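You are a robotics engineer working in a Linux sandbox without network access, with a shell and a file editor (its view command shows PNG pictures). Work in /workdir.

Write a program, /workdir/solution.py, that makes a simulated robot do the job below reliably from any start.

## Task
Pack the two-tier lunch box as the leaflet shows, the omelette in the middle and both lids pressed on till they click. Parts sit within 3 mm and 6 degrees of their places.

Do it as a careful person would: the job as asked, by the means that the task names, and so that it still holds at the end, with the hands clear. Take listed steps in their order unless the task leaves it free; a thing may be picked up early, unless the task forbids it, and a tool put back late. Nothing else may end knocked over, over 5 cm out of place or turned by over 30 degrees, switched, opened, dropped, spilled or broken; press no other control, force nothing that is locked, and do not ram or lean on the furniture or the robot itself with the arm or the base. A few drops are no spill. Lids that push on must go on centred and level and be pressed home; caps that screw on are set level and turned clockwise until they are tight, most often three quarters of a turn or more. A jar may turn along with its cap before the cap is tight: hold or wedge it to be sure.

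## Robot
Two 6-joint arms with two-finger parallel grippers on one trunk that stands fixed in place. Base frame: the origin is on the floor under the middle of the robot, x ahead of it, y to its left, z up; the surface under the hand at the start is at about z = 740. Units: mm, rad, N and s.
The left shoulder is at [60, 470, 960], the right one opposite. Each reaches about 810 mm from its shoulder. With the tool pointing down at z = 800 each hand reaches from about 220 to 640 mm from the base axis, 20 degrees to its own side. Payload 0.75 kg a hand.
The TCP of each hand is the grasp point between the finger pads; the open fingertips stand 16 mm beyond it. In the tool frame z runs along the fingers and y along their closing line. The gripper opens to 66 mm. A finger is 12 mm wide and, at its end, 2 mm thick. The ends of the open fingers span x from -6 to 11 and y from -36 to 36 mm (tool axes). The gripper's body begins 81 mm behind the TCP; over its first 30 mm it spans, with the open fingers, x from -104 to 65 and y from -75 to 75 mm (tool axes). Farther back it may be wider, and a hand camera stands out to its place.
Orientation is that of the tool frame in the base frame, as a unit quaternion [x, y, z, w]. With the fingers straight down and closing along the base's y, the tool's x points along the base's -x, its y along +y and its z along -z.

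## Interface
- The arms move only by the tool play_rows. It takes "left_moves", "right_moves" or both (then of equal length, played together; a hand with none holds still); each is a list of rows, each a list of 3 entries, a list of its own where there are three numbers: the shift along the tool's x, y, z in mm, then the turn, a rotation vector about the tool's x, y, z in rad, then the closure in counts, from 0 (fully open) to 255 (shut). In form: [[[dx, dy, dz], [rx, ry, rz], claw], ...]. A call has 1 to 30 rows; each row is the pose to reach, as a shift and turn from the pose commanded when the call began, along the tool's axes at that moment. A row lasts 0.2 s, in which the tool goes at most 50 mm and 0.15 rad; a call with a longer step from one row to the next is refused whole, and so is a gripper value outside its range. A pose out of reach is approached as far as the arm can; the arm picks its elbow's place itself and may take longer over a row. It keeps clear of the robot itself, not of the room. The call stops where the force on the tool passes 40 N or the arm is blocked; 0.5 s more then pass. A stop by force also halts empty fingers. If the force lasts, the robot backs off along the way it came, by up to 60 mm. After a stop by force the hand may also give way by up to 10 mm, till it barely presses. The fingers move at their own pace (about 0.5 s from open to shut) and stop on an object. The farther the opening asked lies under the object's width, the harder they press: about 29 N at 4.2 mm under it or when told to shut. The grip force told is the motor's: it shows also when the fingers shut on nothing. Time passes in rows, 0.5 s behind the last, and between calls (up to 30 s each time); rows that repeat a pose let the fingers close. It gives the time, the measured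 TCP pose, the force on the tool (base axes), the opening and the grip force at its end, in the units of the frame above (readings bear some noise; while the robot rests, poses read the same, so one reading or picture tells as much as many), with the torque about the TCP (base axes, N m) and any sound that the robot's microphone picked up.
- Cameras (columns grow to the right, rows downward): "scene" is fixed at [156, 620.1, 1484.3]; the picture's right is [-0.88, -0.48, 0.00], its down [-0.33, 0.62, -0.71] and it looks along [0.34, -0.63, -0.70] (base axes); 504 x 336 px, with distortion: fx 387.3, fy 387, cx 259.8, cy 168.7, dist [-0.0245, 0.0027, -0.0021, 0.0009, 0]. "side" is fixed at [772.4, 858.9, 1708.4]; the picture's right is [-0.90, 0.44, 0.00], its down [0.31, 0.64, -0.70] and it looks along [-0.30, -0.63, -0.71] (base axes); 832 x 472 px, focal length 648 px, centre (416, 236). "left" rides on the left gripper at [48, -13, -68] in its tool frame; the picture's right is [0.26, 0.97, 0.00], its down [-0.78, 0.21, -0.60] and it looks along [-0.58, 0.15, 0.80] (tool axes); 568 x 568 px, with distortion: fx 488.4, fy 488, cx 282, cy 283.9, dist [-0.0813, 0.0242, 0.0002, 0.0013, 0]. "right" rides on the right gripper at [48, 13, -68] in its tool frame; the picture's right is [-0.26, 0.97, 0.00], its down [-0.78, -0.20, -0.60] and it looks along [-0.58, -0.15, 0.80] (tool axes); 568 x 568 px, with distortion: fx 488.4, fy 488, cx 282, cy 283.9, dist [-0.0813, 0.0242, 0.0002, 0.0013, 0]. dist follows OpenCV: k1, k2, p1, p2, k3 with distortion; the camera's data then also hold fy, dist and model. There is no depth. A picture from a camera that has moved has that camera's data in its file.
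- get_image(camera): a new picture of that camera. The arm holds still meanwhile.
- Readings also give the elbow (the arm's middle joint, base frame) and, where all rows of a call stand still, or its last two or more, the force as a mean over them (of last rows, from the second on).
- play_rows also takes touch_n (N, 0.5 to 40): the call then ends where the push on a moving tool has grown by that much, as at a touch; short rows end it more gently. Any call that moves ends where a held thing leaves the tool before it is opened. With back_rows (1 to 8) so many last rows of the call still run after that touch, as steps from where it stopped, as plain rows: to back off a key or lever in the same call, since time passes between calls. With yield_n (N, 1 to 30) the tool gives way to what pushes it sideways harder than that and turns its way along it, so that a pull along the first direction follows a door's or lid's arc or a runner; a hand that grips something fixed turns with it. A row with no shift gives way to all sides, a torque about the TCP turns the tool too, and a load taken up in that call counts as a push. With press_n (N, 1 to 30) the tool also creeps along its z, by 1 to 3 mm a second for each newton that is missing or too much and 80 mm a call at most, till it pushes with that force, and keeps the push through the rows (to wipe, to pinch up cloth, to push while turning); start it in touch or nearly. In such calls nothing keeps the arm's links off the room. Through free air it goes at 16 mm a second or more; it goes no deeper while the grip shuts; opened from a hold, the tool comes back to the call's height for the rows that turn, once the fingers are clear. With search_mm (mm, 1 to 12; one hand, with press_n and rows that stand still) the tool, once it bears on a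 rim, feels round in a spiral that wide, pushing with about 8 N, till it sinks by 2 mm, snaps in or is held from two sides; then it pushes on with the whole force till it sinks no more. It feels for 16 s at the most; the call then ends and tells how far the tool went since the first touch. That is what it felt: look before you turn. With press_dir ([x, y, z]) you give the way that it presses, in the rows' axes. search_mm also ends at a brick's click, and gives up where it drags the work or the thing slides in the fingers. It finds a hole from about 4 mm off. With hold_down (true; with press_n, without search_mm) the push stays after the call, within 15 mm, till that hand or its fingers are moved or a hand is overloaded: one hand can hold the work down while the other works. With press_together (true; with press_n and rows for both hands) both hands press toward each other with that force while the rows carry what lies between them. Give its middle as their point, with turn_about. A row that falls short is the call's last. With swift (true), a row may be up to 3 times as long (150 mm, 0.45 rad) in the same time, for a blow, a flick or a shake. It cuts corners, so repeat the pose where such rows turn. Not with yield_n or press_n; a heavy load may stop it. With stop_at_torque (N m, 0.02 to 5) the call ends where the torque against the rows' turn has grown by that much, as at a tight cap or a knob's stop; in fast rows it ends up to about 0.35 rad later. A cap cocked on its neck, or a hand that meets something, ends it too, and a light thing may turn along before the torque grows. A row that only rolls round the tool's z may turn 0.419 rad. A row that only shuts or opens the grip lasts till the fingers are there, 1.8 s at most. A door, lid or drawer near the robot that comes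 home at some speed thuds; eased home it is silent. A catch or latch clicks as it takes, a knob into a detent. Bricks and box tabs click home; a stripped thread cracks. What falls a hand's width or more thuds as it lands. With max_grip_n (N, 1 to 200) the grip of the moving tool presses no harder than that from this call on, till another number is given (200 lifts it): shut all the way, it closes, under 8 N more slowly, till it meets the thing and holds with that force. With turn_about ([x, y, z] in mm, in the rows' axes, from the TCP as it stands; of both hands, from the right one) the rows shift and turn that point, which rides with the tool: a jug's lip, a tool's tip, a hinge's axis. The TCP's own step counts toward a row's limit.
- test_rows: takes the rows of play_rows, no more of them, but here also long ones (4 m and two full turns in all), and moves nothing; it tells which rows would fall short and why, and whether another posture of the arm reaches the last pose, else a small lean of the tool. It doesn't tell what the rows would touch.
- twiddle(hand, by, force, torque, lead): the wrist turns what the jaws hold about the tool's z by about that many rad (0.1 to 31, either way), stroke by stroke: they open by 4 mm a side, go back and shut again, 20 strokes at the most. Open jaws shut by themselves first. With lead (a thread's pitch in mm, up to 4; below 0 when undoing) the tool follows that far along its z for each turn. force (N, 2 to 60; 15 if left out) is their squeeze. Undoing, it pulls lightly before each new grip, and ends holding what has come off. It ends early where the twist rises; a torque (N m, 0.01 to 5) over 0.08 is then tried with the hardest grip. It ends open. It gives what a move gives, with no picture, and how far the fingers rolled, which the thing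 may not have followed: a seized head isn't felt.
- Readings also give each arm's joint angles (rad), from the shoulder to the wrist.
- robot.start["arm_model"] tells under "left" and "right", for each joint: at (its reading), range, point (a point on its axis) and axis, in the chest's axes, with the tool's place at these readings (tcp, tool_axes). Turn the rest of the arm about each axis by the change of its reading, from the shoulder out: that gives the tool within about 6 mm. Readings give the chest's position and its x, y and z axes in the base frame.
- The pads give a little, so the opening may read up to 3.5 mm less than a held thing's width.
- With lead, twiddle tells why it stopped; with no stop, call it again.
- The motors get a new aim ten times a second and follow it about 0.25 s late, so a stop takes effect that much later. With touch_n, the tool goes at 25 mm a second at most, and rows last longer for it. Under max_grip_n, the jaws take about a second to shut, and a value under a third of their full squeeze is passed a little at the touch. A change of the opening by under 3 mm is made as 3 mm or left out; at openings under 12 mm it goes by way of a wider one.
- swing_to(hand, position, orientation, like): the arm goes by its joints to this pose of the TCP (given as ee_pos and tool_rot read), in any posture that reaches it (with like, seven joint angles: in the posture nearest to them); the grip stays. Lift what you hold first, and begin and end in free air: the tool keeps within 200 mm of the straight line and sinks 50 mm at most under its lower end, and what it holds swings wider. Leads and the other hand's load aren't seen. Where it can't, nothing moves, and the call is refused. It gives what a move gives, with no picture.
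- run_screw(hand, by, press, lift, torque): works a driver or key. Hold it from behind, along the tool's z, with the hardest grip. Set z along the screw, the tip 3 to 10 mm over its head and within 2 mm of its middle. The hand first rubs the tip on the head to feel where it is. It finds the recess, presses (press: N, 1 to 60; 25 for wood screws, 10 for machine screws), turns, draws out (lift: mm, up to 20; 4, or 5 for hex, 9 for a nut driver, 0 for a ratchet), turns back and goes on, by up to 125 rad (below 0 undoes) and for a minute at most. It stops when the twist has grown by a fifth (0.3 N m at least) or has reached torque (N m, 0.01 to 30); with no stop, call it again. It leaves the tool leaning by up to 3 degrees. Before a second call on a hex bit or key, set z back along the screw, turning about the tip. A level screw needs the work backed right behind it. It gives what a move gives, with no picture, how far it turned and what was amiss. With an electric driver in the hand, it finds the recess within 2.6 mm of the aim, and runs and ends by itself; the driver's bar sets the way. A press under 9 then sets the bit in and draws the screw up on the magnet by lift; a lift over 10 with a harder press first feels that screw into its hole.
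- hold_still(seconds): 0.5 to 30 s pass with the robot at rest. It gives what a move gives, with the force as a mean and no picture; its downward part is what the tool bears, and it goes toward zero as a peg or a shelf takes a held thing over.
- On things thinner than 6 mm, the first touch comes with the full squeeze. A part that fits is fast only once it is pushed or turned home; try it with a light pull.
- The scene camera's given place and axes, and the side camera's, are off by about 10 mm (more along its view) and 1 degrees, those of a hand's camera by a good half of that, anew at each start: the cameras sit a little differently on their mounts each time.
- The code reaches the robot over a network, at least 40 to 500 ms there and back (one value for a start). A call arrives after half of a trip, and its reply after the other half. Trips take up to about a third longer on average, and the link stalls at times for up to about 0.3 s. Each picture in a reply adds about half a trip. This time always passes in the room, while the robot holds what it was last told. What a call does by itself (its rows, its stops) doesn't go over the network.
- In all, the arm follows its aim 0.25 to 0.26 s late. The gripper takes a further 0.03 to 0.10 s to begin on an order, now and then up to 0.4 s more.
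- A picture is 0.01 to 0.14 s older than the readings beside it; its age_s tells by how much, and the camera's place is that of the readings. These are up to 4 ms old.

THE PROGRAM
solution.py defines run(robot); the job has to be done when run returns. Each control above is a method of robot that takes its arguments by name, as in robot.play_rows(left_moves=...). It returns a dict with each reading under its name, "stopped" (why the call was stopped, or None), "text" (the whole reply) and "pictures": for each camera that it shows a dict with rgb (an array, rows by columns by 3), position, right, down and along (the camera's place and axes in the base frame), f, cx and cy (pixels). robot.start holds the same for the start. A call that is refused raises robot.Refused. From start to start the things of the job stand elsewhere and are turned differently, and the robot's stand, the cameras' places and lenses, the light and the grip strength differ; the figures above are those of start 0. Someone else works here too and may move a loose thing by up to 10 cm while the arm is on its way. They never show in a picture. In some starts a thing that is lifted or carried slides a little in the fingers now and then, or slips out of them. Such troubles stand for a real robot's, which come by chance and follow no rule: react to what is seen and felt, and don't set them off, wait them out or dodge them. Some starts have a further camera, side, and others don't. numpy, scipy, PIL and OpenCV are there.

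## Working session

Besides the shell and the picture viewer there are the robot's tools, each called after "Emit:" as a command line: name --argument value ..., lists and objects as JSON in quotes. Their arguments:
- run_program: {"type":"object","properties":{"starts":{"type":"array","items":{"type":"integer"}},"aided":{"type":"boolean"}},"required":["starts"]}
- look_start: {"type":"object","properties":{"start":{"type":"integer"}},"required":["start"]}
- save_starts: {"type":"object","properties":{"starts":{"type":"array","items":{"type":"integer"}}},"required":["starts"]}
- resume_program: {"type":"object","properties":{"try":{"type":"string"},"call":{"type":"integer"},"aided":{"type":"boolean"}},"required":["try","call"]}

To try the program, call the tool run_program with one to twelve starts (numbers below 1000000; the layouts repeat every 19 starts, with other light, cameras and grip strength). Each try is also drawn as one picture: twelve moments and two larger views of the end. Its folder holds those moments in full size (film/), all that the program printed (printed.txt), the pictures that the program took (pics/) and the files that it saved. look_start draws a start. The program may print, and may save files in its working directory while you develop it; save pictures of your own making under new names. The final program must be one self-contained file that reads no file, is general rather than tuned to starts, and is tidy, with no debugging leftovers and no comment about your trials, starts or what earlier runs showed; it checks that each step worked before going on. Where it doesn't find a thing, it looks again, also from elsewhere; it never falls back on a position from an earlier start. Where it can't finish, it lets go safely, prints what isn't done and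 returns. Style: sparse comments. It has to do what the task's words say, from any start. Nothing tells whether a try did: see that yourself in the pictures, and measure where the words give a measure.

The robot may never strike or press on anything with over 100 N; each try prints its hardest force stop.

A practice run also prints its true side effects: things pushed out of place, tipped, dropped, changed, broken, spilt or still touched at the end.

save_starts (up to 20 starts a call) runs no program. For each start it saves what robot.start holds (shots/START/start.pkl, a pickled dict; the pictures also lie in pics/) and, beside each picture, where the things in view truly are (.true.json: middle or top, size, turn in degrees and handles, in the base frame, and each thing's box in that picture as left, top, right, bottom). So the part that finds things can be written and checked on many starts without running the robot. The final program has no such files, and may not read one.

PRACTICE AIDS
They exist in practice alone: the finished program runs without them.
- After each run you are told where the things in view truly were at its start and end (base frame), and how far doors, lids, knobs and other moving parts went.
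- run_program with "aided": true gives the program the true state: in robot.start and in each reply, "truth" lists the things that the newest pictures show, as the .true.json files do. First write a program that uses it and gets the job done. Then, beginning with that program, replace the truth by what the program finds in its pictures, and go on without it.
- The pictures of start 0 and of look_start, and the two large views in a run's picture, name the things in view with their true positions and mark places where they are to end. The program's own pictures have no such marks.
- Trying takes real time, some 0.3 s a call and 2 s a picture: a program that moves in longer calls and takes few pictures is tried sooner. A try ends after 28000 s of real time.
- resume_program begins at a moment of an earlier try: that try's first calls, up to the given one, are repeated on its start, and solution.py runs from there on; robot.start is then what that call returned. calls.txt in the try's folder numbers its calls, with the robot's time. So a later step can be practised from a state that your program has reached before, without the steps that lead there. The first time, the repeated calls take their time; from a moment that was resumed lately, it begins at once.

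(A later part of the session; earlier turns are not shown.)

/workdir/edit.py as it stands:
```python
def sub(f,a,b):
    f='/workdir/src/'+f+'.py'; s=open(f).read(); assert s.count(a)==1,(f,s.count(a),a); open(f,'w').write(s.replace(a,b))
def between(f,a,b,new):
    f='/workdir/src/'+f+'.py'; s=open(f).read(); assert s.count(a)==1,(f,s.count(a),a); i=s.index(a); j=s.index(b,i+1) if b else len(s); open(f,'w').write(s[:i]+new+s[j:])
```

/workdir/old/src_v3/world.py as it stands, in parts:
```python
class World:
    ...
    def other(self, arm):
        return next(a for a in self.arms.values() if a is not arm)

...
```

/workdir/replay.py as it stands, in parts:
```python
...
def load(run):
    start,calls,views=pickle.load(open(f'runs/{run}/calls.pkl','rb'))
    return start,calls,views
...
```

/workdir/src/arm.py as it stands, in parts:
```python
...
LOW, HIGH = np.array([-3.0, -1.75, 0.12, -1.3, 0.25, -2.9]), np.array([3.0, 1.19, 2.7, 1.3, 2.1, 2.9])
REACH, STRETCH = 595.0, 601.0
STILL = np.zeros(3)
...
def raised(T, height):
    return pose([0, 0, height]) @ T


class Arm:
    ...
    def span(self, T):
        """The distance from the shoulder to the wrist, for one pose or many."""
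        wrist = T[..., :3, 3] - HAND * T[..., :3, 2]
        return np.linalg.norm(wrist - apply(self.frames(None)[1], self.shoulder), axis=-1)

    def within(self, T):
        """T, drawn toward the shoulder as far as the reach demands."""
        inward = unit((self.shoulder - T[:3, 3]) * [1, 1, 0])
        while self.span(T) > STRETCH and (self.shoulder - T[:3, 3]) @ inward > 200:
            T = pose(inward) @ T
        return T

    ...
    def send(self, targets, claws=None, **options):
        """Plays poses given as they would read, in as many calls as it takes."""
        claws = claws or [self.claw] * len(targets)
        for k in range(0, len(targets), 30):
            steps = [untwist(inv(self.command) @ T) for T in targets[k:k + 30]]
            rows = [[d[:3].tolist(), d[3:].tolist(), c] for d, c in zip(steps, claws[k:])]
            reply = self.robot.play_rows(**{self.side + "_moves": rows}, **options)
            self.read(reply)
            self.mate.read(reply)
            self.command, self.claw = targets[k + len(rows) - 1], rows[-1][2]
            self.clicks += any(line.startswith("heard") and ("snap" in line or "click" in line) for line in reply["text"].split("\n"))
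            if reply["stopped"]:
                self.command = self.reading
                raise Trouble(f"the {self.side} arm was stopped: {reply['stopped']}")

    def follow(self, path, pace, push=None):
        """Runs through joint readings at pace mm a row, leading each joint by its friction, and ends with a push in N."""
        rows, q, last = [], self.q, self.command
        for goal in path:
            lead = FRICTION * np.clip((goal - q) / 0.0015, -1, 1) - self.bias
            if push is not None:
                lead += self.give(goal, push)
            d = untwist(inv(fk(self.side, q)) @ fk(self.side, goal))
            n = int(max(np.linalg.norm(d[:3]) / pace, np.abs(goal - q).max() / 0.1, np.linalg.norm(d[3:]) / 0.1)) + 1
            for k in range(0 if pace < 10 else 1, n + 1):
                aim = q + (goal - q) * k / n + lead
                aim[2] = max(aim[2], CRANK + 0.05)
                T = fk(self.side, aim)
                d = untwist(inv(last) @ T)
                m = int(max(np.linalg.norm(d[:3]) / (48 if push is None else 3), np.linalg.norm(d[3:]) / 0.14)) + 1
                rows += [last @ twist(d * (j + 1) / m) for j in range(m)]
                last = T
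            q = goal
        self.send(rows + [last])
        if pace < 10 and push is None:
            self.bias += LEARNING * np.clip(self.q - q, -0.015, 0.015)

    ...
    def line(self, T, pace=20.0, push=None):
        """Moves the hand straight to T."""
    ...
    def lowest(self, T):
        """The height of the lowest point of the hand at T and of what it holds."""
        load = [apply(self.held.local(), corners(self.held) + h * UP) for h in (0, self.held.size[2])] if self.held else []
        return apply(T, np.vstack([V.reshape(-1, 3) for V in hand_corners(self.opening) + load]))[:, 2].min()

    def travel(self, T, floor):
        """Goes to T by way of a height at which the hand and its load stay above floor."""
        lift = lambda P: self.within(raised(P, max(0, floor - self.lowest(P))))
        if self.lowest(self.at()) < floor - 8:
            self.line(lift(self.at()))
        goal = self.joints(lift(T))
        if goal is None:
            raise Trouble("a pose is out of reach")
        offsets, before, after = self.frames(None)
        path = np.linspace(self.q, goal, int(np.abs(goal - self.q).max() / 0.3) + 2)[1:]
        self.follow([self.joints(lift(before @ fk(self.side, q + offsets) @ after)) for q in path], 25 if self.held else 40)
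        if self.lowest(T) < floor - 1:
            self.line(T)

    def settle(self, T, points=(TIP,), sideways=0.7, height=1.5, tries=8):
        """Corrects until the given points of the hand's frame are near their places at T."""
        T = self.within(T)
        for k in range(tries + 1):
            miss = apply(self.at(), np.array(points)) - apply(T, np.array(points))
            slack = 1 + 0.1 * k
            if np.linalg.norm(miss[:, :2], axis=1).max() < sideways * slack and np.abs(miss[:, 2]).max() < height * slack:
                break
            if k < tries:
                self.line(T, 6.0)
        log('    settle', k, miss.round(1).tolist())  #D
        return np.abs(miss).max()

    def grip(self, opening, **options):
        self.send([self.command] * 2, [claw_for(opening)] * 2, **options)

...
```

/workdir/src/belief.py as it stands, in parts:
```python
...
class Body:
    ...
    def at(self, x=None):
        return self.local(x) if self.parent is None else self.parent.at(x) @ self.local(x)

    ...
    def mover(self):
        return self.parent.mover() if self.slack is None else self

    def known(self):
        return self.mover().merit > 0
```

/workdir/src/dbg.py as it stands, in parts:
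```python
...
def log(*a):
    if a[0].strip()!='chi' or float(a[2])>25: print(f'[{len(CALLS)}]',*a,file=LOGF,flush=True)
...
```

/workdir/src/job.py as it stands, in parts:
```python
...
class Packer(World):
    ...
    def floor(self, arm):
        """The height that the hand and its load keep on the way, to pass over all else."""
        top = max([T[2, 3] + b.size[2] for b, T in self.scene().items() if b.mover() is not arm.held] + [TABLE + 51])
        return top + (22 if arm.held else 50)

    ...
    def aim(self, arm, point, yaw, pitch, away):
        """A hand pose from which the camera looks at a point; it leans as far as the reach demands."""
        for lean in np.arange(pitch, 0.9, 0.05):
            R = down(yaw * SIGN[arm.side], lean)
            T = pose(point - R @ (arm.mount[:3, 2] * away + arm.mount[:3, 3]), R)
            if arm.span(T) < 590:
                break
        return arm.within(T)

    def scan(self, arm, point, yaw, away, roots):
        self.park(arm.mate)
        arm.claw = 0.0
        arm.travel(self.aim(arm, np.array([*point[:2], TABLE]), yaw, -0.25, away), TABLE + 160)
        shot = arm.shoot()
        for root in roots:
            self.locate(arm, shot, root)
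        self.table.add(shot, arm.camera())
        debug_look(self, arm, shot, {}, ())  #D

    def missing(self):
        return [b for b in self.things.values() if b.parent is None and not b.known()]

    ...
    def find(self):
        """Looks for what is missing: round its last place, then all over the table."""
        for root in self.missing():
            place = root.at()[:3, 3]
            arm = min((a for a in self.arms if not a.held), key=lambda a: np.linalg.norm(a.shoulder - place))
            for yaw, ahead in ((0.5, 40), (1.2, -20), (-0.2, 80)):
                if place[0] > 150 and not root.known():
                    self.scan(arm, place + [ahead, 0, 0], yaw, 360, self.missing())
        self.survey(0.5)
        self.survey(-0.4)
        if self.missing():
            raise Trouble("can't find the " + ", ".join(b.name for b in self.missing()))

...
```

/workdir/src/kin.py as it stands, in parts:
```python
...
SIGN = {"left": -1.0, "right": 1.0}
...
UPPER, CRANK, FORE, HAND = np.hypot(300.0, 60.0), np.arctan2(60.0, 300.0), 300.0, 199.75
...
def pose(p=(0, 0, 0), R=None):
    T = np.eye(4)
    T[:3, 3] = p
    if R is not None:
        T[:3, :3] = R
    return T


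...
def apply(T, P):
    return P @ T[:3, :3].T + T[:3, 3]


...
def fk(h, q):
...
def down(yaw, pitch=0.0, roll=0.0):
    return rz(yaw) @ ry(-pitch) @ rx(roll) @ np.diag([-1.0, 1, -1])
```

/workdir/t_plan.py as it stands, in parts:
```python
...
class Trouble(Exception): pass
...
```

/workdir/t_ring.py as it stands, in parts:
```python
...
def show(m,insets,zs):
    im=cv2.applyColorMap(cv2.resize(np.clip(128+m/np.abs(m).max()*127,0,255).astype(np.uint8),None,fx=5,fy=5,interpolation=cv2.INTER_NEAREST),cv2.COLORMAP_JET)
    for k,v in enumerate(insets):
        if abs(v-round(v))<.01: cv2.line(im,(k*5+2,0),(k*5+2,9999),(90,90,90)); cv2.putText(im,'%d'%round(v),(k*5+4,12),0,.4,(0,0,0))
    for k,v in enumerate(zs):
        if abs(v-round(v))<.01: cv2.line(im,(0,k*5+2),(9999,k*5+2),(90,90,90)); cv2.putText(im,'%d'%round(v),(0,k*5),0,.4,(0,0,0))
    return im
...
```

```bash
cd /workdir && cat src/belief.py src/world.py src/plan.py src/dbg.py ev.sh
```

```text
FINE, ROUGH = (np.diag(s ** 2) for s in (spread(0.08, 0.08, 0.1, 0.08, 0.05, 0.05), spread(0.5, 0.5, 0.5, 1.5, 1.5, 0.5)))
ARM_ERRORS = np.r_[np.radians([1, 1, 1, 2.5, 2.5, 2.5]), spread(5, 5, 2, 0.6, 0.6, 0.1), spread(1, 1, 1.2, 0.4, 0.4, 0.4)]
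ARM_PLAY = spread(0.35, 0.35, 0.4, 0.1, 0.1, 0.08)


def planar(mm, degrees):
    return spread(mm, mm, 0.03, 0.02, 0.02, degrees)


class Belief:
    """A Kalman filter over the arms' hidden errors and the things' poses."""

    def __init__(self):
        self.x, self.P = np.zeros(0), np.zeros((0, 0))

    def grow(self, sigma):
        n = len(sigma)
        self.x, self.P = np.pad(self.x, (0, n)), np.pad(self.P, (0, n))
        index = np.arange(len(self.x) - n, len(self.x))
        self.loosen(index, sigma)
        return index

    def loosen(self, index, sigma, keep=1.0):
        self.x[index] *= keep
        self.P[index] *= keep
        self.P[:, index] *= keep
        self.P[index, index] += np.square(sigma)

    def predict(self, arm, body, x):
        """A thing's pose in a hand camera's frame, and its change with the state."""
        T, D = inv(arm.camera(x)) @ body.at(x), np.zeros((6, len(x)))
        for k in set(arm.chain()) ^ set(body.chain()):
            near = x + 1e-5 * (np.arange(len(x)) == k)
            D[:, k] = untwist(inv(T) @ inv(arm.camera(near)) @ body.at(near)) * 1e5
        return T, D

    def update(self, arm, body, match, noise, gate=25.0):
        """Takes in a match, unless it is too great a surprise."""
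        x, ray = self.x, np.r_[inv(match.pose)[:3, 3] * 0.35 / body.size.max() * (3 if noise is ROUGH else 1) * match.pose[2, 3] / 400, 0, 0, 0]
        for _ in range(4):
            T, D = self.predict(arm, body, x)
            off = untwist(inv(T) @ match.pose)
            miss = off - D @ (self.x - x)
            cov = D @ self.P @ D.T + noise + np.outer(ray, ray)
            post = np.linalg.inv(np.linalg.inv(cov) + match.info)
            step = post @ (match.pull + match.info @ miss)
            gain = self.P @ D.T @ np.linalg.inv(cov)
            x = self.x + gain @ step
            if (np.abs(off) < spread(1, 1, 1, 1, 1, 1)).all():
                break
        log('    chi', body.name, '%.1f' % (step @ np.linalg.solve(cov, step) + (miss - step) @ match.info @ (miss - step)), (miss * [1, 1, 1, 57.3, 57.3, 57.3]).round(1))  #D
        if step @ np.linalg.solve(cov, step) + (miss - step) @ match.info @ (miss - step) > gate:
            return False
        self.x, self.P = x, self.P - gain @ (cov - post) @ gain.T
        self.P = (self.P + self.P.T) / 2
        return True


def corners(body):
    return np.array([[x, y, 0] for x in (-0.5, 0.5) for y in (-0.5, 0.5)]) * body.size


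class Body:
    """A thing whose pose is told from its parent: the room (None), another thing or the hand that holds it."""

    def __init__(self, belief, name):
        self.belief, self.name, self.kind = belief, name, name.rstrip("12")
        self.shape, self.size = SHAPES[self.kind], np.array(SIZE[self.kind], float)
        self.index, self.merit, self.home = belief.grow(np.ones(6)), 0.0, None
        self.lay(pose([0, 0, TABLE]), 1, 1)

    def put(self, parent, base, sigma, slack=None, pivot=np.eye(4)):
        """Slack is how far it may move unseen; without slack it only moves with its parent."""
        self.parent, self.base, self.slack, self.pivot = parent, base, slack, pivot
        self.belief.loosen(self.index, sigma, 0.0)

    def lay(self, T, mm, degrees):
        self.put(None, pose([*T[:2, 3], TABLE], rz(heading(T))), planar(mm, degrees), planar(2, 2))

    def local(self, x=None):
        return self.base @ self.pivot @ twist((self.belief.x if x is None else x)[self.index]) @ inv(self.pivot)

    def at(self, x=None):
        return self.local(x) if self.parent is None else self.parent.at(x) @ self.local(x)

    def chain(self):
        return list(self.index) + (self.parent.chain() if self.parent else [])

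    def mover(self):
        return self.parent.mover() if self.slack is None else self

    def known(self):
        return self.mover().merit > 0


NAMES = ("rice", "lid", "inner", "upper", "rack", "divider1", "divider2") + CUPS
SIGHT = {"inner": 0.74, "rice": 0.58, "upper": 0.58}


def turned(T, body):
    """The poses in which a thing looks much as it does at T."""
    return [T @ pose(R=rz(a)) for a in np.arange(0, 6, np.pi / (2 if abs(body.size[0] - body.size[1]) < 10 else 1))]


class World:
    def __init__(self, robot):
        self.belief, self.table = Belief(), Table()
        self.arms = [Arm(robot, self.belief, side) for side in SIGN]
        self.arms[0].mate, self.arms[1].mate = self.arms[::-1]
        self.things = {name: Body(self.belief, name) for name in NAMES}
        for name, x in (("divider1", POCKET), ("divider2", -POCKET)):
            self.things[name].put(self.things["rack"], pose([x, 0, RACK_FLOOR]), spread(0.5, 0.8, 0.1, 1, 2, 1))

    def scene(self):
        return {b: b.at() for b in self.things.values() if b.known()}

    def blockers(self, arm, body, scene):
        camera = arm.camera()
        reach = np.linalg.norm(scene[body][:3, 3] - camera[:3, 3]) + 180
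        views = [(inv(T) @ camera, b.shape) for b, T in scene.items() if b is not body]
        views.append((inv(arm.mate.at()) @ camera, hand_shape(arm.mate.opening)))
        return [(back, shape) for back, shape in views if np.linalg.norm(back[:3, 3]) < reach]

    def observe(self, arm, shot, body, wanted=False):
        """Fits one thing in a picture and, if it is well seen, takes that in. None: too little of it is in view."""
        others, mover = self.blockers(arm, body, self.scene()), body.mover()
        if len(trace(shot, inv(arm.camera()) @ body.at(), body.shape, others).uv) < (30 if wanted else 70 + 0.6 * body.size.max()):
            return None
        T, D = self.belief.predict(arm, body, self.belief.x)
        own = D[:, mover.index] * mover.slack
        match = search(shot, T, D @ self.belief.P @ D.T + FINE + own @ own.T, body.shape, others)
        if match.score > (0.5 if wanted else 0.62) and not self.belief.update(arm, body, match, FINE):
            if wanted or match.score > 0.75:
                self.belief.loosen(mover.index, mover.slack)
                if not self.belief.update(arm, body, match, FINE, 50):
                    return 0.0
        return match.score

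    def look(self, arm, *wanted):
        """Takes a picture, takes in what it shows, and returns those of the wanted things that it does show."""
        shot, camera = arm.shoot(), inv(arm.camera())
        rest = sorted((b for b in self.scene() if b not in wanted), key=lambda b: -unit(apply(camera, b.at()[:3, 3]))[2])
        scores = {b: self.observe(arm, shot, b, b in wanted) for b in list(wanted) + rest}
        debug_look(self, arm, shot, scores, wanted)  #D
        return [b for b in wanted if (scores[b] or 0) > 0.5]

    def judge(self, arm, shot, lead, group, T):
        """How well a group of things fits a picture with its lead near T, and the lead's match."""
        camera = arm.camera()
        scene = lambda T: {**self.scene(), **{b: T @ inv(lead.at()) @ b.at() for b in group}}
        D = self.belief.predict(arm, SimpleNamespace(at=lambda x: T, chain=list), self.belief.x)[1]
        window = np.sqrt(np.diag(D @ self.belief.P @ D.T)) * [0, 0, 1, 1, 1, 0] + spread(5, 5, 2, 0.4, 0.4, 5 if lead.size[0] > 100 else 12)
        match = search(shot, inv(camera) @ T, np.diag(window ** 2), lead.shape, self.blockers(arm, lead, scene(T)))
        if match.score < SIGHT.get(lead.kind, 0.61) or match.count < 60 + 0.5 * lead.size[0]:
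            return 0.0, match
        there = scene(camera @ match.pose)
        rest = [search(shot, inv(camera) @ there[b], np.diag(spread(1.5, 1.5, 1.5, 2, 2, 2) ** 2), b.shape, self.blockers(arm, b, there))
                for b in group if b is not lead]
        backing = np.average([m.score for m in rest], weights=[m.count + 1 for m in rest]) if rest else match.score
        return (match.score + backing) / 2 * (backing > 0.5), match

    def locate(self, arm, shot, root):
        """Seeks a thing that stands on the table, with all that is on it, anywhere in a picture."""
        group = [b for b in self.things.values() if b.mover() is root]
        lead = max(group, key=lambda b: (b.kind != "divider", b.at()[2, 3] + b.size[2]))
        allowed = (FIELD[..., 0] > 195) & (FIELD[..., 0] < 730)
        for b, T in self.scene().items():
            allowed &= b in group or b.parent is not None or distance(FIELD, T, b.size) > 8
        merit, match = 0.0, None
        for colour, T in spot(shot, arm.camera(), lead, lead.at()[2, 3], allowed):
            turns = sorted(turned(T, lead), key=lambda P: -np.cos(heading(P) - heading(lead.at())))
            for k, P in enumerate(turns if len(group) > 1 else turns[:1]):
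                edges, found = self.judge(arm, shot, lead, group, P)
                log('   spot', lead.name, fmt(P)[[0, 1, 5]], '%.2f %.2f %.2f' % (colour, edges, found.score), found.count)  #D
                if edges and edges + 0.3 * colour - 0.03 * bool(k) > merit:
                    merit, match = edges + 0.3 * colour - 0.03 * bool(k), found
        if match and not (root.known() and self.belief.update(arm, lead, match, ROUGH)) and merit > root.merit - 0.03:
            root.lay(arm.camera() @ match.pose @ inv(lead.at()) @ root.at(), 100, 30)
            root.merit = merit * self.belief.update(arm, lead, match, ROUGH, 60)
            log('   new', root.name, fmt(root.at())[[0, 1, 5]], root.merit)  #D
        elif match:
            root.merit = max(root.merit, merit)


Hold = namedtuple("Hold", "height opening width force turns offsets")
Move = namedtuple("Move", "cost arm grasp goal")
ALONG = (0, 20, 40, 55)
HOLDS = {"rice": Hold(20, 66, 58, 28, (0, 2), ALONG), "inner": Hold(6, 66, 58, 22, (0, 2), ALONG),
         "upper": Hold(14, 66, 52, 20, (0, 2), ALONG), "lid": Hold(6, 66, 58, 22, (0, 2), ALONG),
         "divider": Hold(21, 22, 3, 15, (1, 3), (0,)), **{cup: Hold(30.5, 58, 44, 12, (0, 1, 2, 3), (0,)) for cup in CUPS}}
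TOW_OPENING = 28
FIXED = ("rack", "divider")
SHOULDERS = np.array([[60.0, 470], [60, -470]])


def grasps(body, lean):
    """Hand poses in the thing's frame, with their costs. Leaning and off-centre grasps reach farther."""
    hold, found = HOLDS[body.kind], []
    pitches = [p for p in (0, 7, -7, 14, -14, 20, -20, 27, 33, 39) if abs(p) <= lean]
    for turn, pitch, offset, roll in itertools.product(hold.turns, pitches, hold.offsets, (0, 4, -4, 7, -7) if lean > 25 else (0,)):
        if offset <= (20 if lean < 25 else 55):
            R = down(turn * np.pi / 2, np.radians(pitch), np.radians(roll))
            tip = rz(turn * np.pi / 2) @ [-offset * np.sign(pitch), 0, hold.height + 6 * np.sin(np.radians(abs(pitch)))]
            cost = 0.5 * abs(pitch) + 0.02 * pitch ** 2 + (0.6 if body.kind == "rice" else 0.3) * offset + 4 * abs(roll)
            found.append((cost, pose(tip, R) @ pose(-TIP)))
    return found


def strain(arm, T, points, scene):
    """The cost of a hand pose among the things of a scene; infinite where it can't be taken."""
    span = arm.span(T)
    if span > REACH or T[0, 3] < 215 or not arm.reaches(T):
        return np.inf
    P = apply(T, points)
    gaps = [distance(P, at, body.size).min() for body, at in scene.items() if np.linalg.norm(at[:3, 3] - T[:3, 3]) < 260]
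    gap = min(gaps + [P[:, 2].min() - TABLE + 8])
    if gap < 0:
        return np.inf
    outside = np.maximum(np.abs(P[:, 1]) - 330, 0).max() + 6 * max(250 - T[0, 3], 0)
    return 0.25 * max(14 - gap, 0) ** 2 + 0.3 * max(span - 575, 0) + 1.5 * abs(arm.joints(T)[5]) + 0.05 * outside


def picks(arms, body, scene, lean):
    points, rest = hand_points(HOLDS[body.kind].opening), {b: T for b, T in scene.items() if b is not body}
    if body.kind == "divider":
        rest = {b: T for b, T in rest.items() if b.kind != "upper"}
    found = [Move(cost + strain(arm, scene[body] @ G, points, rest), arm, G, None) for cost, G in grasps(body, lean) for arm in arms]
    return sorted((m for m in found if m.cost < np.inf), key=lambda m: m.cost)


def route(moves, body, goal, scene):
    """The cheapest of these picks that also sets the thing down at goal, or None."""
    points, best = hand_points(release(body)), Move(np.inf, None, None, None)
    rest = {b: T for b, T in scene.items() if b is not body and (b.kind, body.kind) != ("upper", "divider")}
    for move in moves:
        for T in turned(goal, body) if move.cost < best.cost else ():
            cost = move.cost + strain(move.arm, T @ move.grasp, points, rest)
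            if cost < best.cost:
                roll = move.arm.joints(T @ move.grasp)[5] - move.arm.joints(scene[body] @ move.grasp)[5]
                cost += 15 * max(abs(roll) - 2.2, 0)
            if cost < best.cost:
                best = move._replace(cost=cost, goal=T)
    return best if best.arm else None


def release(body):
    return min(HOLDS[body.kind].width + 12, 66)


def spots(body, xs, ys, step):
    yaws = np.radians(np.arange(0, 90 if body.kind in CUPS else 180, step))
    return np.array([pose([x, y, TABLE], rz(yaw)) for x, y, yaw in itertools.product(xs, ys, yaws)])


def room(body, places, scene, edges):
    """The gaps between a thing at each of many places and each other thing of the scene; the last is to the table's edge."""
    outline = ring(*body.size[:2], min(body.size[0] / 2, 8), 12)[0]
    P = np.einsum("nij,kj->nki", places[:, :3, :3], np.vstack([outline, outline * [0.9, 0, 0]])) + places[:, None, :3, 3]
    edge = np.minimum((P[..., :2] - edges).min(2), 290 - np.abs(P[..., 1])).min(1)
    return np.stack([distance(P, T, b.size).min(1) for b, T in scene.items() if b is not body] + [edge], 1)


def beyond(places, limit):
    """By how much places lie farther than limit from the left and the right shoulder."""
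    return np.maximum(np.linalg.norm(places[..., None, :2, 3] - SHOULDERS, axis=-1) - limit, 0)


def choose_site(rice, scene, fixed, edges, inertia):
    """Where both hands can fill the box (None: where it is), and the things that have to make way for it."""
    places = np.concatenate([spots(rice, range(270, 470, 10), range(-80, 81, 10), 15), [scene[rice]]])
    others = [b for b in scene if b is not rice]
    gaps = room(rice, places, scene, edges)
    far = np.array([beyond(places @ pose([x, 0, 0]), 568) for x in np.arange(-2, 3) * 2 * SLOT])
    cost = far[1:4].sum((0, 2)) + 20 * np.maximum(np.minimum(far[:3], far[2:]) - 15, 0).sum((0, 2))
    hand = beyond(next(T for b, T in scene.items() if b.kind == "rack"), 0).argmin()
    cost += sum(30 * beyond(places @ pose([x, 0, 0]), 586)[:, hand] for x in (-SLOT, SLOT))
    cost += sum(np.maximum(262 - (places @ pose([x, 0, 0]))[:, 0, 3], 0) * 20 for x in (-2 * SLOT, 2 * SLOT))
    cost += 8 * np.abs(places[:, 1, 0]) + 0.15 * np.maximum(45 - gaps[:, -1], 0) ** 2 + 300 * np.maximum(15 - gaps[:, -1], 0)
    cost[-1] -= inertia
    crowding = 0.1 * np.maximum(50 - gaps[:, :-1], 0) ** 2 + 300 * np.maximum(18 - gaps[:, :-1], 0)
    crowding[:-1] += 1e6 * (gaps[:-1, :-1] < 8)
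    moving = np.array([np.inf if b in fixed else 90 if b.kind in CUPS else 150 for b in others])
    best = (cost + np.minimum(crowding, moving).sum(1)).argmin()
    return places[best] if best < len(places) - 1 else None, [b for b, c, m in zip(others, crowding[best], moving) if c > m]


def stage(arms, body, goal, scene, edges, keep_free):
    """A move to a free spot from which the thing can be taken on to goal, or None."""
    moves = picks(arms, body, scene, 40)
    if not moves or body.kind in FIXED:
        return None
    places = spots(body, range(270, 630, 20), range(-280, 281, 20), 22.5)
    gaps = room(body, places, {**scene, **keep_free}, edges)
    cost = np.where(gaps.min(1) < 12, np.inf, (0.05 * np.maximum(60 - gaps, 0) ** 2 + 6 * np.maximum(22 - gaps, 0)).sum(1))
    cost += 0.05 * np.linalg.norm(places[:, :3, 3] - scene[body][:3, 3], axis=1)
    first = [any(m.arm is arm for m in moves) for arm in arms]
    second = beyond(goal, 0) < max(beyond(goal, 0).min() + 1, REACH)
    far = beyond(places, 540)[:, first].min(1), beyond(places, 540)[:, second].min(1)
    cost += np.where((far[0] < 170) & (far[1] < 120), far[0] + far[1], np.inf)
    order = [k for k in np.argsort(cost + np.random.default_rng(0).uniform(0, 8, len(cost)))[:200] if cost[k] < np.inf]
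    for lean, k in itertools.product((15, 20), order):
        move = route(moves[:80], body, places[k], scene)
        later = {**scene, **keep_free, body: places[k]}
        if move and route(picks(arms, body, later, lean), body, goal, {b: T for b, T in later.items() if b in scene}):
            return move
    return None


def tows(arms, body, scene, edges):
    """Fingertips on top of a thing that is out of reach, and a clear way to draw it near; or None."""
    T, rest, found = scene[body], {b: T for b, T in scene.items() if b is not body}, []
    for arm, swing, pitch in itertools.product(arms, (0, -0.4, 0.4), np.radians(np.arange(15, 56, 5))):
        out = T[:3, 3] - arm.shoulder
        hand = pose(T[:3, 3] + (body.size[2] - 6 * (body.kind != "lid")) * UP, down(np.arctan2(out[1], out[0]) + swing, pitch)) @ pose(-TIP)
        found.append(Move(30 * pitch + 5 * abs(swing) + strain(arm, hand, hand_points(TOW_OPENING), rest), arm, inv(T) @ hand, None))
    move = min(found, key=lambda m: m.cost)
    if move.cost < np.inf:
        inward, gaps = unit((move.arm.shoulder - T[:3, 3]) * [1, 1, 0]), np.minimum(room(body, T[None], scene, edges) - 1, 12)
        for lean, length, angle in itertools.product((27, 40), (60, 90, 120, 150), (0, 0.3, -0.3, 0.6, -0.6, 0.9, -0.9)):
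            way = np.array([pose(rz(angle) @ inward * d) @ T for d in np.linspace(10, length, 8)])
            if (room(body, way, scene, edges) > gaps).all() and picks(arms, body, {**scene, body: way[-2]}, lean):
                return move._replace(goal=way[-1])
    return None


import pickle, traceback
TNAMES={'rice tier':'rice','upper tier':'upper','inner lid':'inner','lunch box lid':'lid','bean cup':'bean','omelette cup':'omelette','tomato cup':'tomato','divider':'divider','divider rack':'rack'}
np.set_printoptions(precision=1,suppress=True,linewidth=200)
LOGF=open('log.txt','w'); CALLS=[]; VIEWS=[]; TAP=[]
def log(*a):
    if a[0].strip()!='chi' or float(a[2])>25: print(f'[{len(CALLS)}]',*a,file=LOGF,flush=True)
def fmt(T): return untwist(T)*[1,1,1,57.3,57.3,57.3]
def state(a,tag,T=None):
    log('  ',tag,'z %.1f'%a.tip()[2],'err',None if T is None else np.r_[a.tip()-apply(T,TIP),57.3*rotvec(a.at()[:3,:3]@T[:3,:3].T)],'F',a.force,'open',a.opening)
class Tap:
    def __init__(s,robot): s.robot=robot; s.start=robot.start; s.Refused=robot.Refused; TAP.append(s)
    def __getattr__(s,name):
        def call(**kw):
            r=getattr(s.robot,name)(**kw); s.last=r
            CALLS.append((name,kw,{k:v if k!='pictures' else {c:{**p,'rgb':cv2.imencode('.png',p['rgb'])[1]} for c,p in v.items()} for k,v in r.items()}))
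            extra=[l for l in r['text'].split('\n') if not l.startswith(('left','right','chest','clock','truth'))]
            if name!='get_image' and (extra or r['stopped']): log('   >>',r['stopped'],extra)
            return r
        return call
def overlay(w,arm,shot,tag):
    im=(255*(shot.rgb[...,::-1]/255)**.7).astype(np.uint8).copy(); sc=w.scene()
    for b in sc:
        e=trace(shot,inv(arm.camera())@b.at(),b.shape,w.blockers(arm,b,sc))
        if not len(e.uv): continue
        d,s=steps(shot,e,3); s=(s*np.exp(-.5*(d/1.2)**2)).max(1)
        for u,s in zip(e.uv,s): cv2.circle(im,tuple((u*16).round().astype(int)),12,(255,255,0) if s>.4 else (255,0,255),-1,cv2.LINE_AA,4)
    cv2.putText(im,f'{len(CALLS)} {arm.side} {tag}',(4,560),0,.55,(0,255,255),1,cv2.LINE_AA)
    cv2.imwrite(f'ov_{len(CALLS):04d}.jpg',im)
def debug_look(w,arm,shot,scores,wanted):
    txt=' '.join(f"{b.name}{'*'*(b in wanted)}:{'-' if s is None else '%.2f'%s}" for b,s in scores.items() if s is not None or b in wanted)
    tr=''
    for t in TAP[0].last.get('truth') or []:
        for b in wanted:
            if TNAMES.get(t['name'])==b.kind:
                c=apply(b.at(),b.size*[0,0,.5])
                if b.kind!='divider' or np.linalg.norm(c-t['centre'])<25: tr+=f" | {b.name} true {t['centre']} {t['yaw']} tilt {t.get('tilt')} d {c-t['centre']}"
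    log('look',arm.side,txt,tr); overlay(w,arm,shot,txt[:50])
    VIEWS.append((len(CALLS),arm.side,arm.camera(),arm.mount,arm.opening,{b.name:T for b,T in w.scene().items()},arm.mate.at(),arm.mate.opening))
_run=run
def run(robot):
    try: _run(Tap(robot))
    except Exception: log(traceback.format_exc()); print(traceback.format_exc()[-200:])
    pickle.dump((robot.start,CALLS,VIEWS),open('calls.pkl','wb'))
# ev.sh run : events
grep -E "fetch|aside|tow |TROUBLE|heard|>> |new |gaps end|Error" runs/$1/log.txt | awk -F'[][]' '$2>18' | sed -E 's/TROUBLE the (left|right) arm was stopped.*/TROUBLE stop/; s/; the commanded.*measured one//; s/ [0-9]+\.[0-9]{5,}.*//; s/gaps end ([0-9]).*/try\1/; s/ +/ /g' | cut -c1-110 | tr '\n' ';'; echo
```

```bash
cd /workdir && ls runs | tail -15 && ls runs/013_start63 | head -20 && grep -n "out of reach" runs/*/log.txt | cut -c1-220 | head -20; cat calls.py; cat replay.py
```

```text
012_start55
012_start56
012_start59
013_start59
013_start60
013_start61
013_start62
013_start63
013_start64
013_start65
013_start66
013_start67
013_start68
013_start69
013_start70
calls.pkl
calls.txt
film
film.png
log.txt
ov_0003.jpg
ov_0005.jpg
ov_0007.jpg
ov_0009.jpg
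ov_0012.jpg
ov_0014.jpg
ov_0016.jpg
ov_0018.jpg
ov_0020.jpg
ov_0022.jpg
ov_0028.jpg
ov_0032.jpg
ov_0039.jpg
ov_0042.jpg
ov_0044.jpg
import sys,pickle,numpy as np
start,calls,views=pickle.load(open(f'runs/{sys.argv[1]}/calls.pkl','rb'))
names=sys.argv[4:] 
for i in range(int(sys.argv[2]),min(int(sys.argv[3]),len(calls))+1):
    n,kw,r=calls[i-1]
    if n=='get_image': print(i,'img',kw['camera'],[(t['name'][:5],t['centre'],t['foot_top_z'],t.get('tilt')) for t in r.get('truth',[]) if any(k in t['name'] for k in names)]); continue
    h='left' if 'left_moves' in kw else 'right'; rows=kw[h+'_moves']
    print(i,h[0],len(rows),'claw %.0f'%rows[-1][2],'t',r['clock'],'z',r[h+'_ee_pos'][2],'F',r[h+'_contact_force'],'w',r[h+'_grip_width'],[l for l in r['text'].split('\n') if not l.startswith(('left','right','chest','clock','truth'))])
exec(open('dev.py').read())
log=lambda *a:None
debug_look=lambda *a:None
def load(run):
    start,calls,views=pickle.load(open(f'runs/{run}/calls.pkl','rb'))
    return start,calls,views
def decode(r):
    return {**r,'pictures':{c:{**p,'rgb':cv2.imdecode(p['rgb'],1)} for c,p in r['pictures'].items()}}
class Replay:
    def __init__(s,start): s.start=start; s.next=None
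    def get_image(s,camera): return s.next
def all_truth(start,calls):
    TP=truth_poses(start.get('truth') or [])
    for n,kw,r in calls:
        if r.get('truth'):
            for k,T in truth_poses(r['truth']).items(): TP.setdefault(k,T)
    return TP
def pictures(w,calls):
    for i,(n,kw,r) in enumerate(calls):
        for a in w.arms:
            if a.side+"_ee_pos" in r: a.read(r)
        if n=='get_image' and kw['camera'] in SIGN:
            w.arms[0].robot.next=decode(r); yield i,w.arms[kw['camera']=='right']
fmt=lambda T: untwist(T)*[1,1,1,57.3,57.3,57.3]
```

```bash
cd /workdir && cat drops.py; for r in 012_start50 013_start61; do echo == $r; tail -12 runs/$r/printed.txt | cut -c1-250; done
```

```text
import sys,pickle,numpy as np
for run in sys.argv[1:]:
    start,calls,views=pickle.load(open(f'runs/{run}/calls.pkl','rb'))
    for i,(n,kw,r) in enumerate(calls):
        if n=='play_rows' and 'left the tool' in (r['stopped'] or ''):
            print(run)
            j=i
            while not (calls[j][0]=='play_rows' and 'max_grip_n' in calls[j][1]): j-=1
            for k in range(j,i+1):
                n,kw,r=calls[k]
                if n!='play_rows': print('   img'); continue
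                h='left' if 'left_moves' in kw else 'right'
                print('  ',k+1,h[0],len(kw[h+'_moves']),'t',r['clock'],r[h+'_ee_pos'],'w',r[h+'_grip_width'],r[h+'_grip_force'],(r['stopped'] or '')[:20],[l[:60] for l in r['text'].split('\n') if l.startswith('heard')])
== 012_start50
Trouble: the right arm was stopped: stopped in row 5 (right hand): the held thing left the tool; the commanded pose is now the measured one.
Trouble: can't find the omelette.
Trouble: can't find the omelette.
Trouble: can't find the omelette.
Trouble: can't find the omelette.
Trouble: can't find the omelette.
Not packed: omelette, tomato, lid.
== 013_start61
Trouble: the bean isn't where it was.
Trouble: the right arm was stopped: stopped in row 10 (right hand): the held thing left the tool; the commanded pose is now the measured one.
Trouble: can't find the omelette.
Trouble: can't find the omelette.
Trouble: can't find the omelette.
Trouble: can't find the omelette.
Trouble: can't find the omelette.
Not packed: omelette, tomato, lid.
```

```bash
cd /workdir && grep -h -i "reach" runs/01[23]*/log.txt | cut -c1-260 | head -10; python - <<'E'
import pickle
start,calls,views=pickle.load(open('runs/013_start63/calls.pkl','rb'))
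for i,(n,kw,r) in enumerate(calls):
    if 'reach' in r['text']:
        print(i+1,n,[k for k in r.keys()]); print(r['text'][:1500]); break
import glob
for f in sorted(glob.glob('runs/01[123]*/calls.pkl')):
    start,calls,views=pickle.load(open(f,'rb'))
    ls=[(i+1,l[:90]) for i,(n,kw,r) in enumerate(calls) for l in r['text'].split('\n') if 'reach' in l or 'short' in l]
    if ls: print(f,ls[:4],len(ls))
E
```

```text
55 play_rows ['stopped', 'text', 'clock', 'left_ee_pos', 'left_tool_rot', 'left_contact_force', 'left_ft_torque', 'left_grip_width', 'left_grip_force', 'left_joint angles', 'left_elbow', 'right_ee_pos', 'right_tool_rot', 'right_contact_force', 'right_ft_torque', 'right_grip_width', 'right_grip_force', 'right_joint angles', 'right_elbow', 'right hand out of reach, approached as far as the arm can', "right joints allow a turn about the tool's z of", 'chest position', 'chest axes', 'truth', 'pictures']
clock: 147.7
left_ee_pos: [294.0, 336.4, 996.5]
left_tool_rot: [0.131, 0.991, -0.036, -0.005]
left_contact_force: [1.7, -0.5, 0.0]
left_ft_torque: [0.03, -0.01, 0.04]
left_grip_width: 66.0
left_grip_force: 0.0
left_joint angles: [0.466, -0.281, 0.0, 2.084, 0.075, 1.325, 0.185]
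left_elbow: [37.0, 482.0, 1264.9]
right_ee_pos: [411.7, 44.3, 791.5]
right_tool_rot: [0.139, 0.909, -0.05, 0.389]
right_contact_force: [1.3, 2.6, 0.6]
right_ft_torque: [-0.08, 0.08, -0.02]
right_grip_width: 66.0
right_grip_force: 0.1
right_joint angles: [1.204, 1.232, 0.0, 0.586, -0.833, 1.337, 1.716]
right_elbow: [168.9, -187.0, 1002.8]
right hand out of reach, approached as far as the arm can: row 7 (row 7: joint 2 at its end (1 is at the shoulder); short by 20.0 mm and 0.0 rad)
right joints allow a turn about the tool's z of: [1.222, -4.712]
chest position: [0.2, -0.1, 960.0]
chest axes: [[1.0, 0.0, 0.0], [0.0, 1.0, 0.0], [0.0, 0.0, 1.0]]
runs/013_start63/calls.pkl [(55, 'right hand out of reach, approached as far as the arm can: row 7 (row 7: joint 2 at its en'), (469, 'right hand out of reach, approached as far as the arm can: row 1 (row 1: the arm is stretc'), (470, 'right hand out of reach, approached as far as the arm can: row 1 (row 1: the arm is stretc'), (471, 'right hand out of reach, approached as far as the arm can: row 1 (row 1: the arm is stretc')] 21
```

```bash
cd /workdir && python - <<'E'
import pickle,glob,numpy as np,re
for f in sorted(glob.glob('runs/0*/calls.pkl')):
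    try: start,calls,views=pickle.load(open(f,'rb'))
    except Exception as e: continue
    for i,(n,kw,r) in enumerate(calls):
        if n=='play_rows' and 'left the tool' in (r['stopped'] or ''):
            j=i
            while j>0 and not (calls[j][0]=='play_rows' and 'max_grip_n' in calls[j][1]): j-=1
            h='left' if 'left_moves' in kw else 'right'
            g=calls[j][2]
            print(f.split('/')[1],i+1,'calls since grip',i-j,'w',g[h+'_grip_width'],'from',np.round(g[h+'_ee_pos']),'at',np.round(r[h+'_ee_pos']),'rows',len(kw[h+'_moves']),r['stopped'][:18],[l[6:50] for l in r['text'].split('\n') if l.startswith('heard')])
E
```

```text
010_start39 149 calls since grip 4 w 51.1 from [439. 224. 769.] at [443.  86. 850.] rows 21 stopped in row 12  []
010_start39 169 calls since grip 3 w 51.1 from [395. 139. 771.] at [393. 140. 851.] rows 4 stopped in row 4 ( []
010_start39 479 calls since grip 3 w 57.4 from [ 389. -318.  762.] at [ 389. -319.  855.] rows 6 stopped in row 4 ( []
010_start44 70 calls since grip 4 w 57.4 from [532. 190. 764.] at [503. 156. 845.] rows 30 stopped in row 6 ( []
010_start44 147 calls since grip 1 w 57.3 from [470. 114. 764.] at [473. 113. 790.] rows 15 stopped in row 15  []
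010_start44 459 calls since grip 3 w 57.4 from [ 521. -263.  763.] at [ 516. -263.  884.] rows 6 stopped in row 6 ( [' thud']
012_start50 257 calls since grip 3 w 43.4 from [ 423. -190.  786.] at [ 422. -192.  893.] rows 6 stopped in row 5 ( []
012_start56 35 calls since grip 7 w 43.5 from [423. -19. 782.] at [ 411. -107.  798.] rows 6 stopped in row 6 ( []
012_start56 53 calls since grip 1 w 43.5 from [319. -12. 788.] at [319. -12. 811.] rows 12 stopped in row 12  []
012_start59 87 calls since grip 23 w 57.3 from [592.  95. 767.] at [594.  95. 772.] rows 6 stopped in row 6 ( []
013_start61 311 calls since grip 4 w 43.5 from [ 384. -165.  788.] at [351.  11. 902.] rows 10 stopped in row 10  []
013_start64 350 calls since grip 3 w 43.4 from [511. -22. 788.] at [508. -26. 904.] rows 6 stopped in row 6 ( []
```

```bash
cd /workdir && cp -r src old/src_v5 && python - <<'E'
from edit import *
# 1: joint ends, falling short
sub('arm','''REACH, STRETCH''','''ENDS = np.array([[-3.03, -1.8, CRANK + 0.05, -3.03, -1.8, -3.03], [3.03, 1.21, 3.08, 3.03, 2.18, 3.03]])
REACH, STRETCH''')
sub('arm','''                aim = q + (goal - q) * k / n + lead
                aim[2] = max(aim[2], CRANK + 0.05)
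                T = fk(self.side, aim)
''','''                T = fk(self.side, np.clip(q + (goal - q) * k / n + lead, *ENDS))
''')
sub('arm','''            if reply["stopped"]:
                self.command = self.reading
                raise Trouble(f"the {self.side} arm was stopped: {reply['stopped']}")
''','''            if reply["stopped"] or "out of reach" in reply["text"]:
                self.command = self.reading
                raise Trouble(f"the {self.side} arm: {reply['stopped'] or 'a pose is out of reach'}")
''')
between('arm','''    def travel(self, T, floor):''','''        if self.lowest(self.at()) < floor - 8:''','''    def above(self, T, floor):
        return self.within(raised(T, max(0, floor - self.lowest(T))))

    def travel(self, T, floor):
        """Goes to T by way of a height at which the hand and its load stay above floor."""
        lift = lambda P: self.above(P, floor)
''')
between('arm','''        for k in range(tries + 1):''','''    def grip(''','''        for k in range(tries + 1):
            miss = apply(self.at(), np.array(points)) - apply(T, np.array(points))
            slack = 1 + 0.1 * k
            if np.linalg.norm(miss[:, :2], axis=1).max() < sideways * slack and np.abs(miss[:, 2]).max() < height * slack:
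                break
            if k < tries:
                self.line(T, 6.0)
        log('    settle', k, miss.round(1).tolist())  #D
        if np.abs(miss).max() > 8:
            raise Trouble(f"the {self.side} hand doesn't get to its place")

''')
between('job','''        for lean in np.arange(pitch, 0.9, 0.05):''','''    def scan(''','''        turns = [down(yaw * SIGN[arm.side], lean) for lean in np.arange(pitch, 0.55, 0.05)]
        poses = [pose(point - R @ (arm.mount[:3, 2] * away + arm.mount[:3, 3]), R) for R in turns]
        return arm.above(min(poses, key=lambda T: max(arm.span(T), 590)), self.floor(arm) - 15)

''')
sub('job','''            for yaw, ahead in ((0.5, 40), (1.2, -20), (-0.2, 80)):
                if place[0] > 150 and not root.known():
                    self.scan(arm, place + [ahead, 0, 0], yaw, 360, self.missing())
''','''            outward = np.arctan2(*(place - arm.shoulder)[1::-1]) * SIGN[arm.side]
            for swing, ahead in ((-0.3, 40), (0.4, -20), (-0.9, 80)):
                if place[0] > 150 and not root.known():
                    self.scan(arm, place + [ahead, 0, 0], outward + swing, 360, self.missing())
''')
# 2: seen / hidden
sub('world','''        """Takes a picture, takes in what it shows, and returns those of the wanted things that it does show."""''',
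'''        """Takes in a new picture and tells for each wanted thing whether it is there; None where it is hidden."""''')
sub('world','''        return [b for b in wanted if (scores[b] or 0) > 0.5]
''','''        shown = [b for b, score in scores.items() if (score or 0) > (0.5 if b in wanted else 0.62)]
        return [b in shown or any(other.mover() is b for other in shown if other not in wanted) or scores[b] and False for b in wanted]
''')
E
grep -n "self.look(" src/job.py
```

```text
97:            if not self.look(arm, body):
144:        seen = self.look(arm, body)
174:        if not self.look(arm, body):
180:        seen = self.look(arm.mate, parent.mover(), body)
232:        seen = [body in self.look(arm, body, body.mover()) for arm in self.arms]
251:                if not self.look(arm, body):
```

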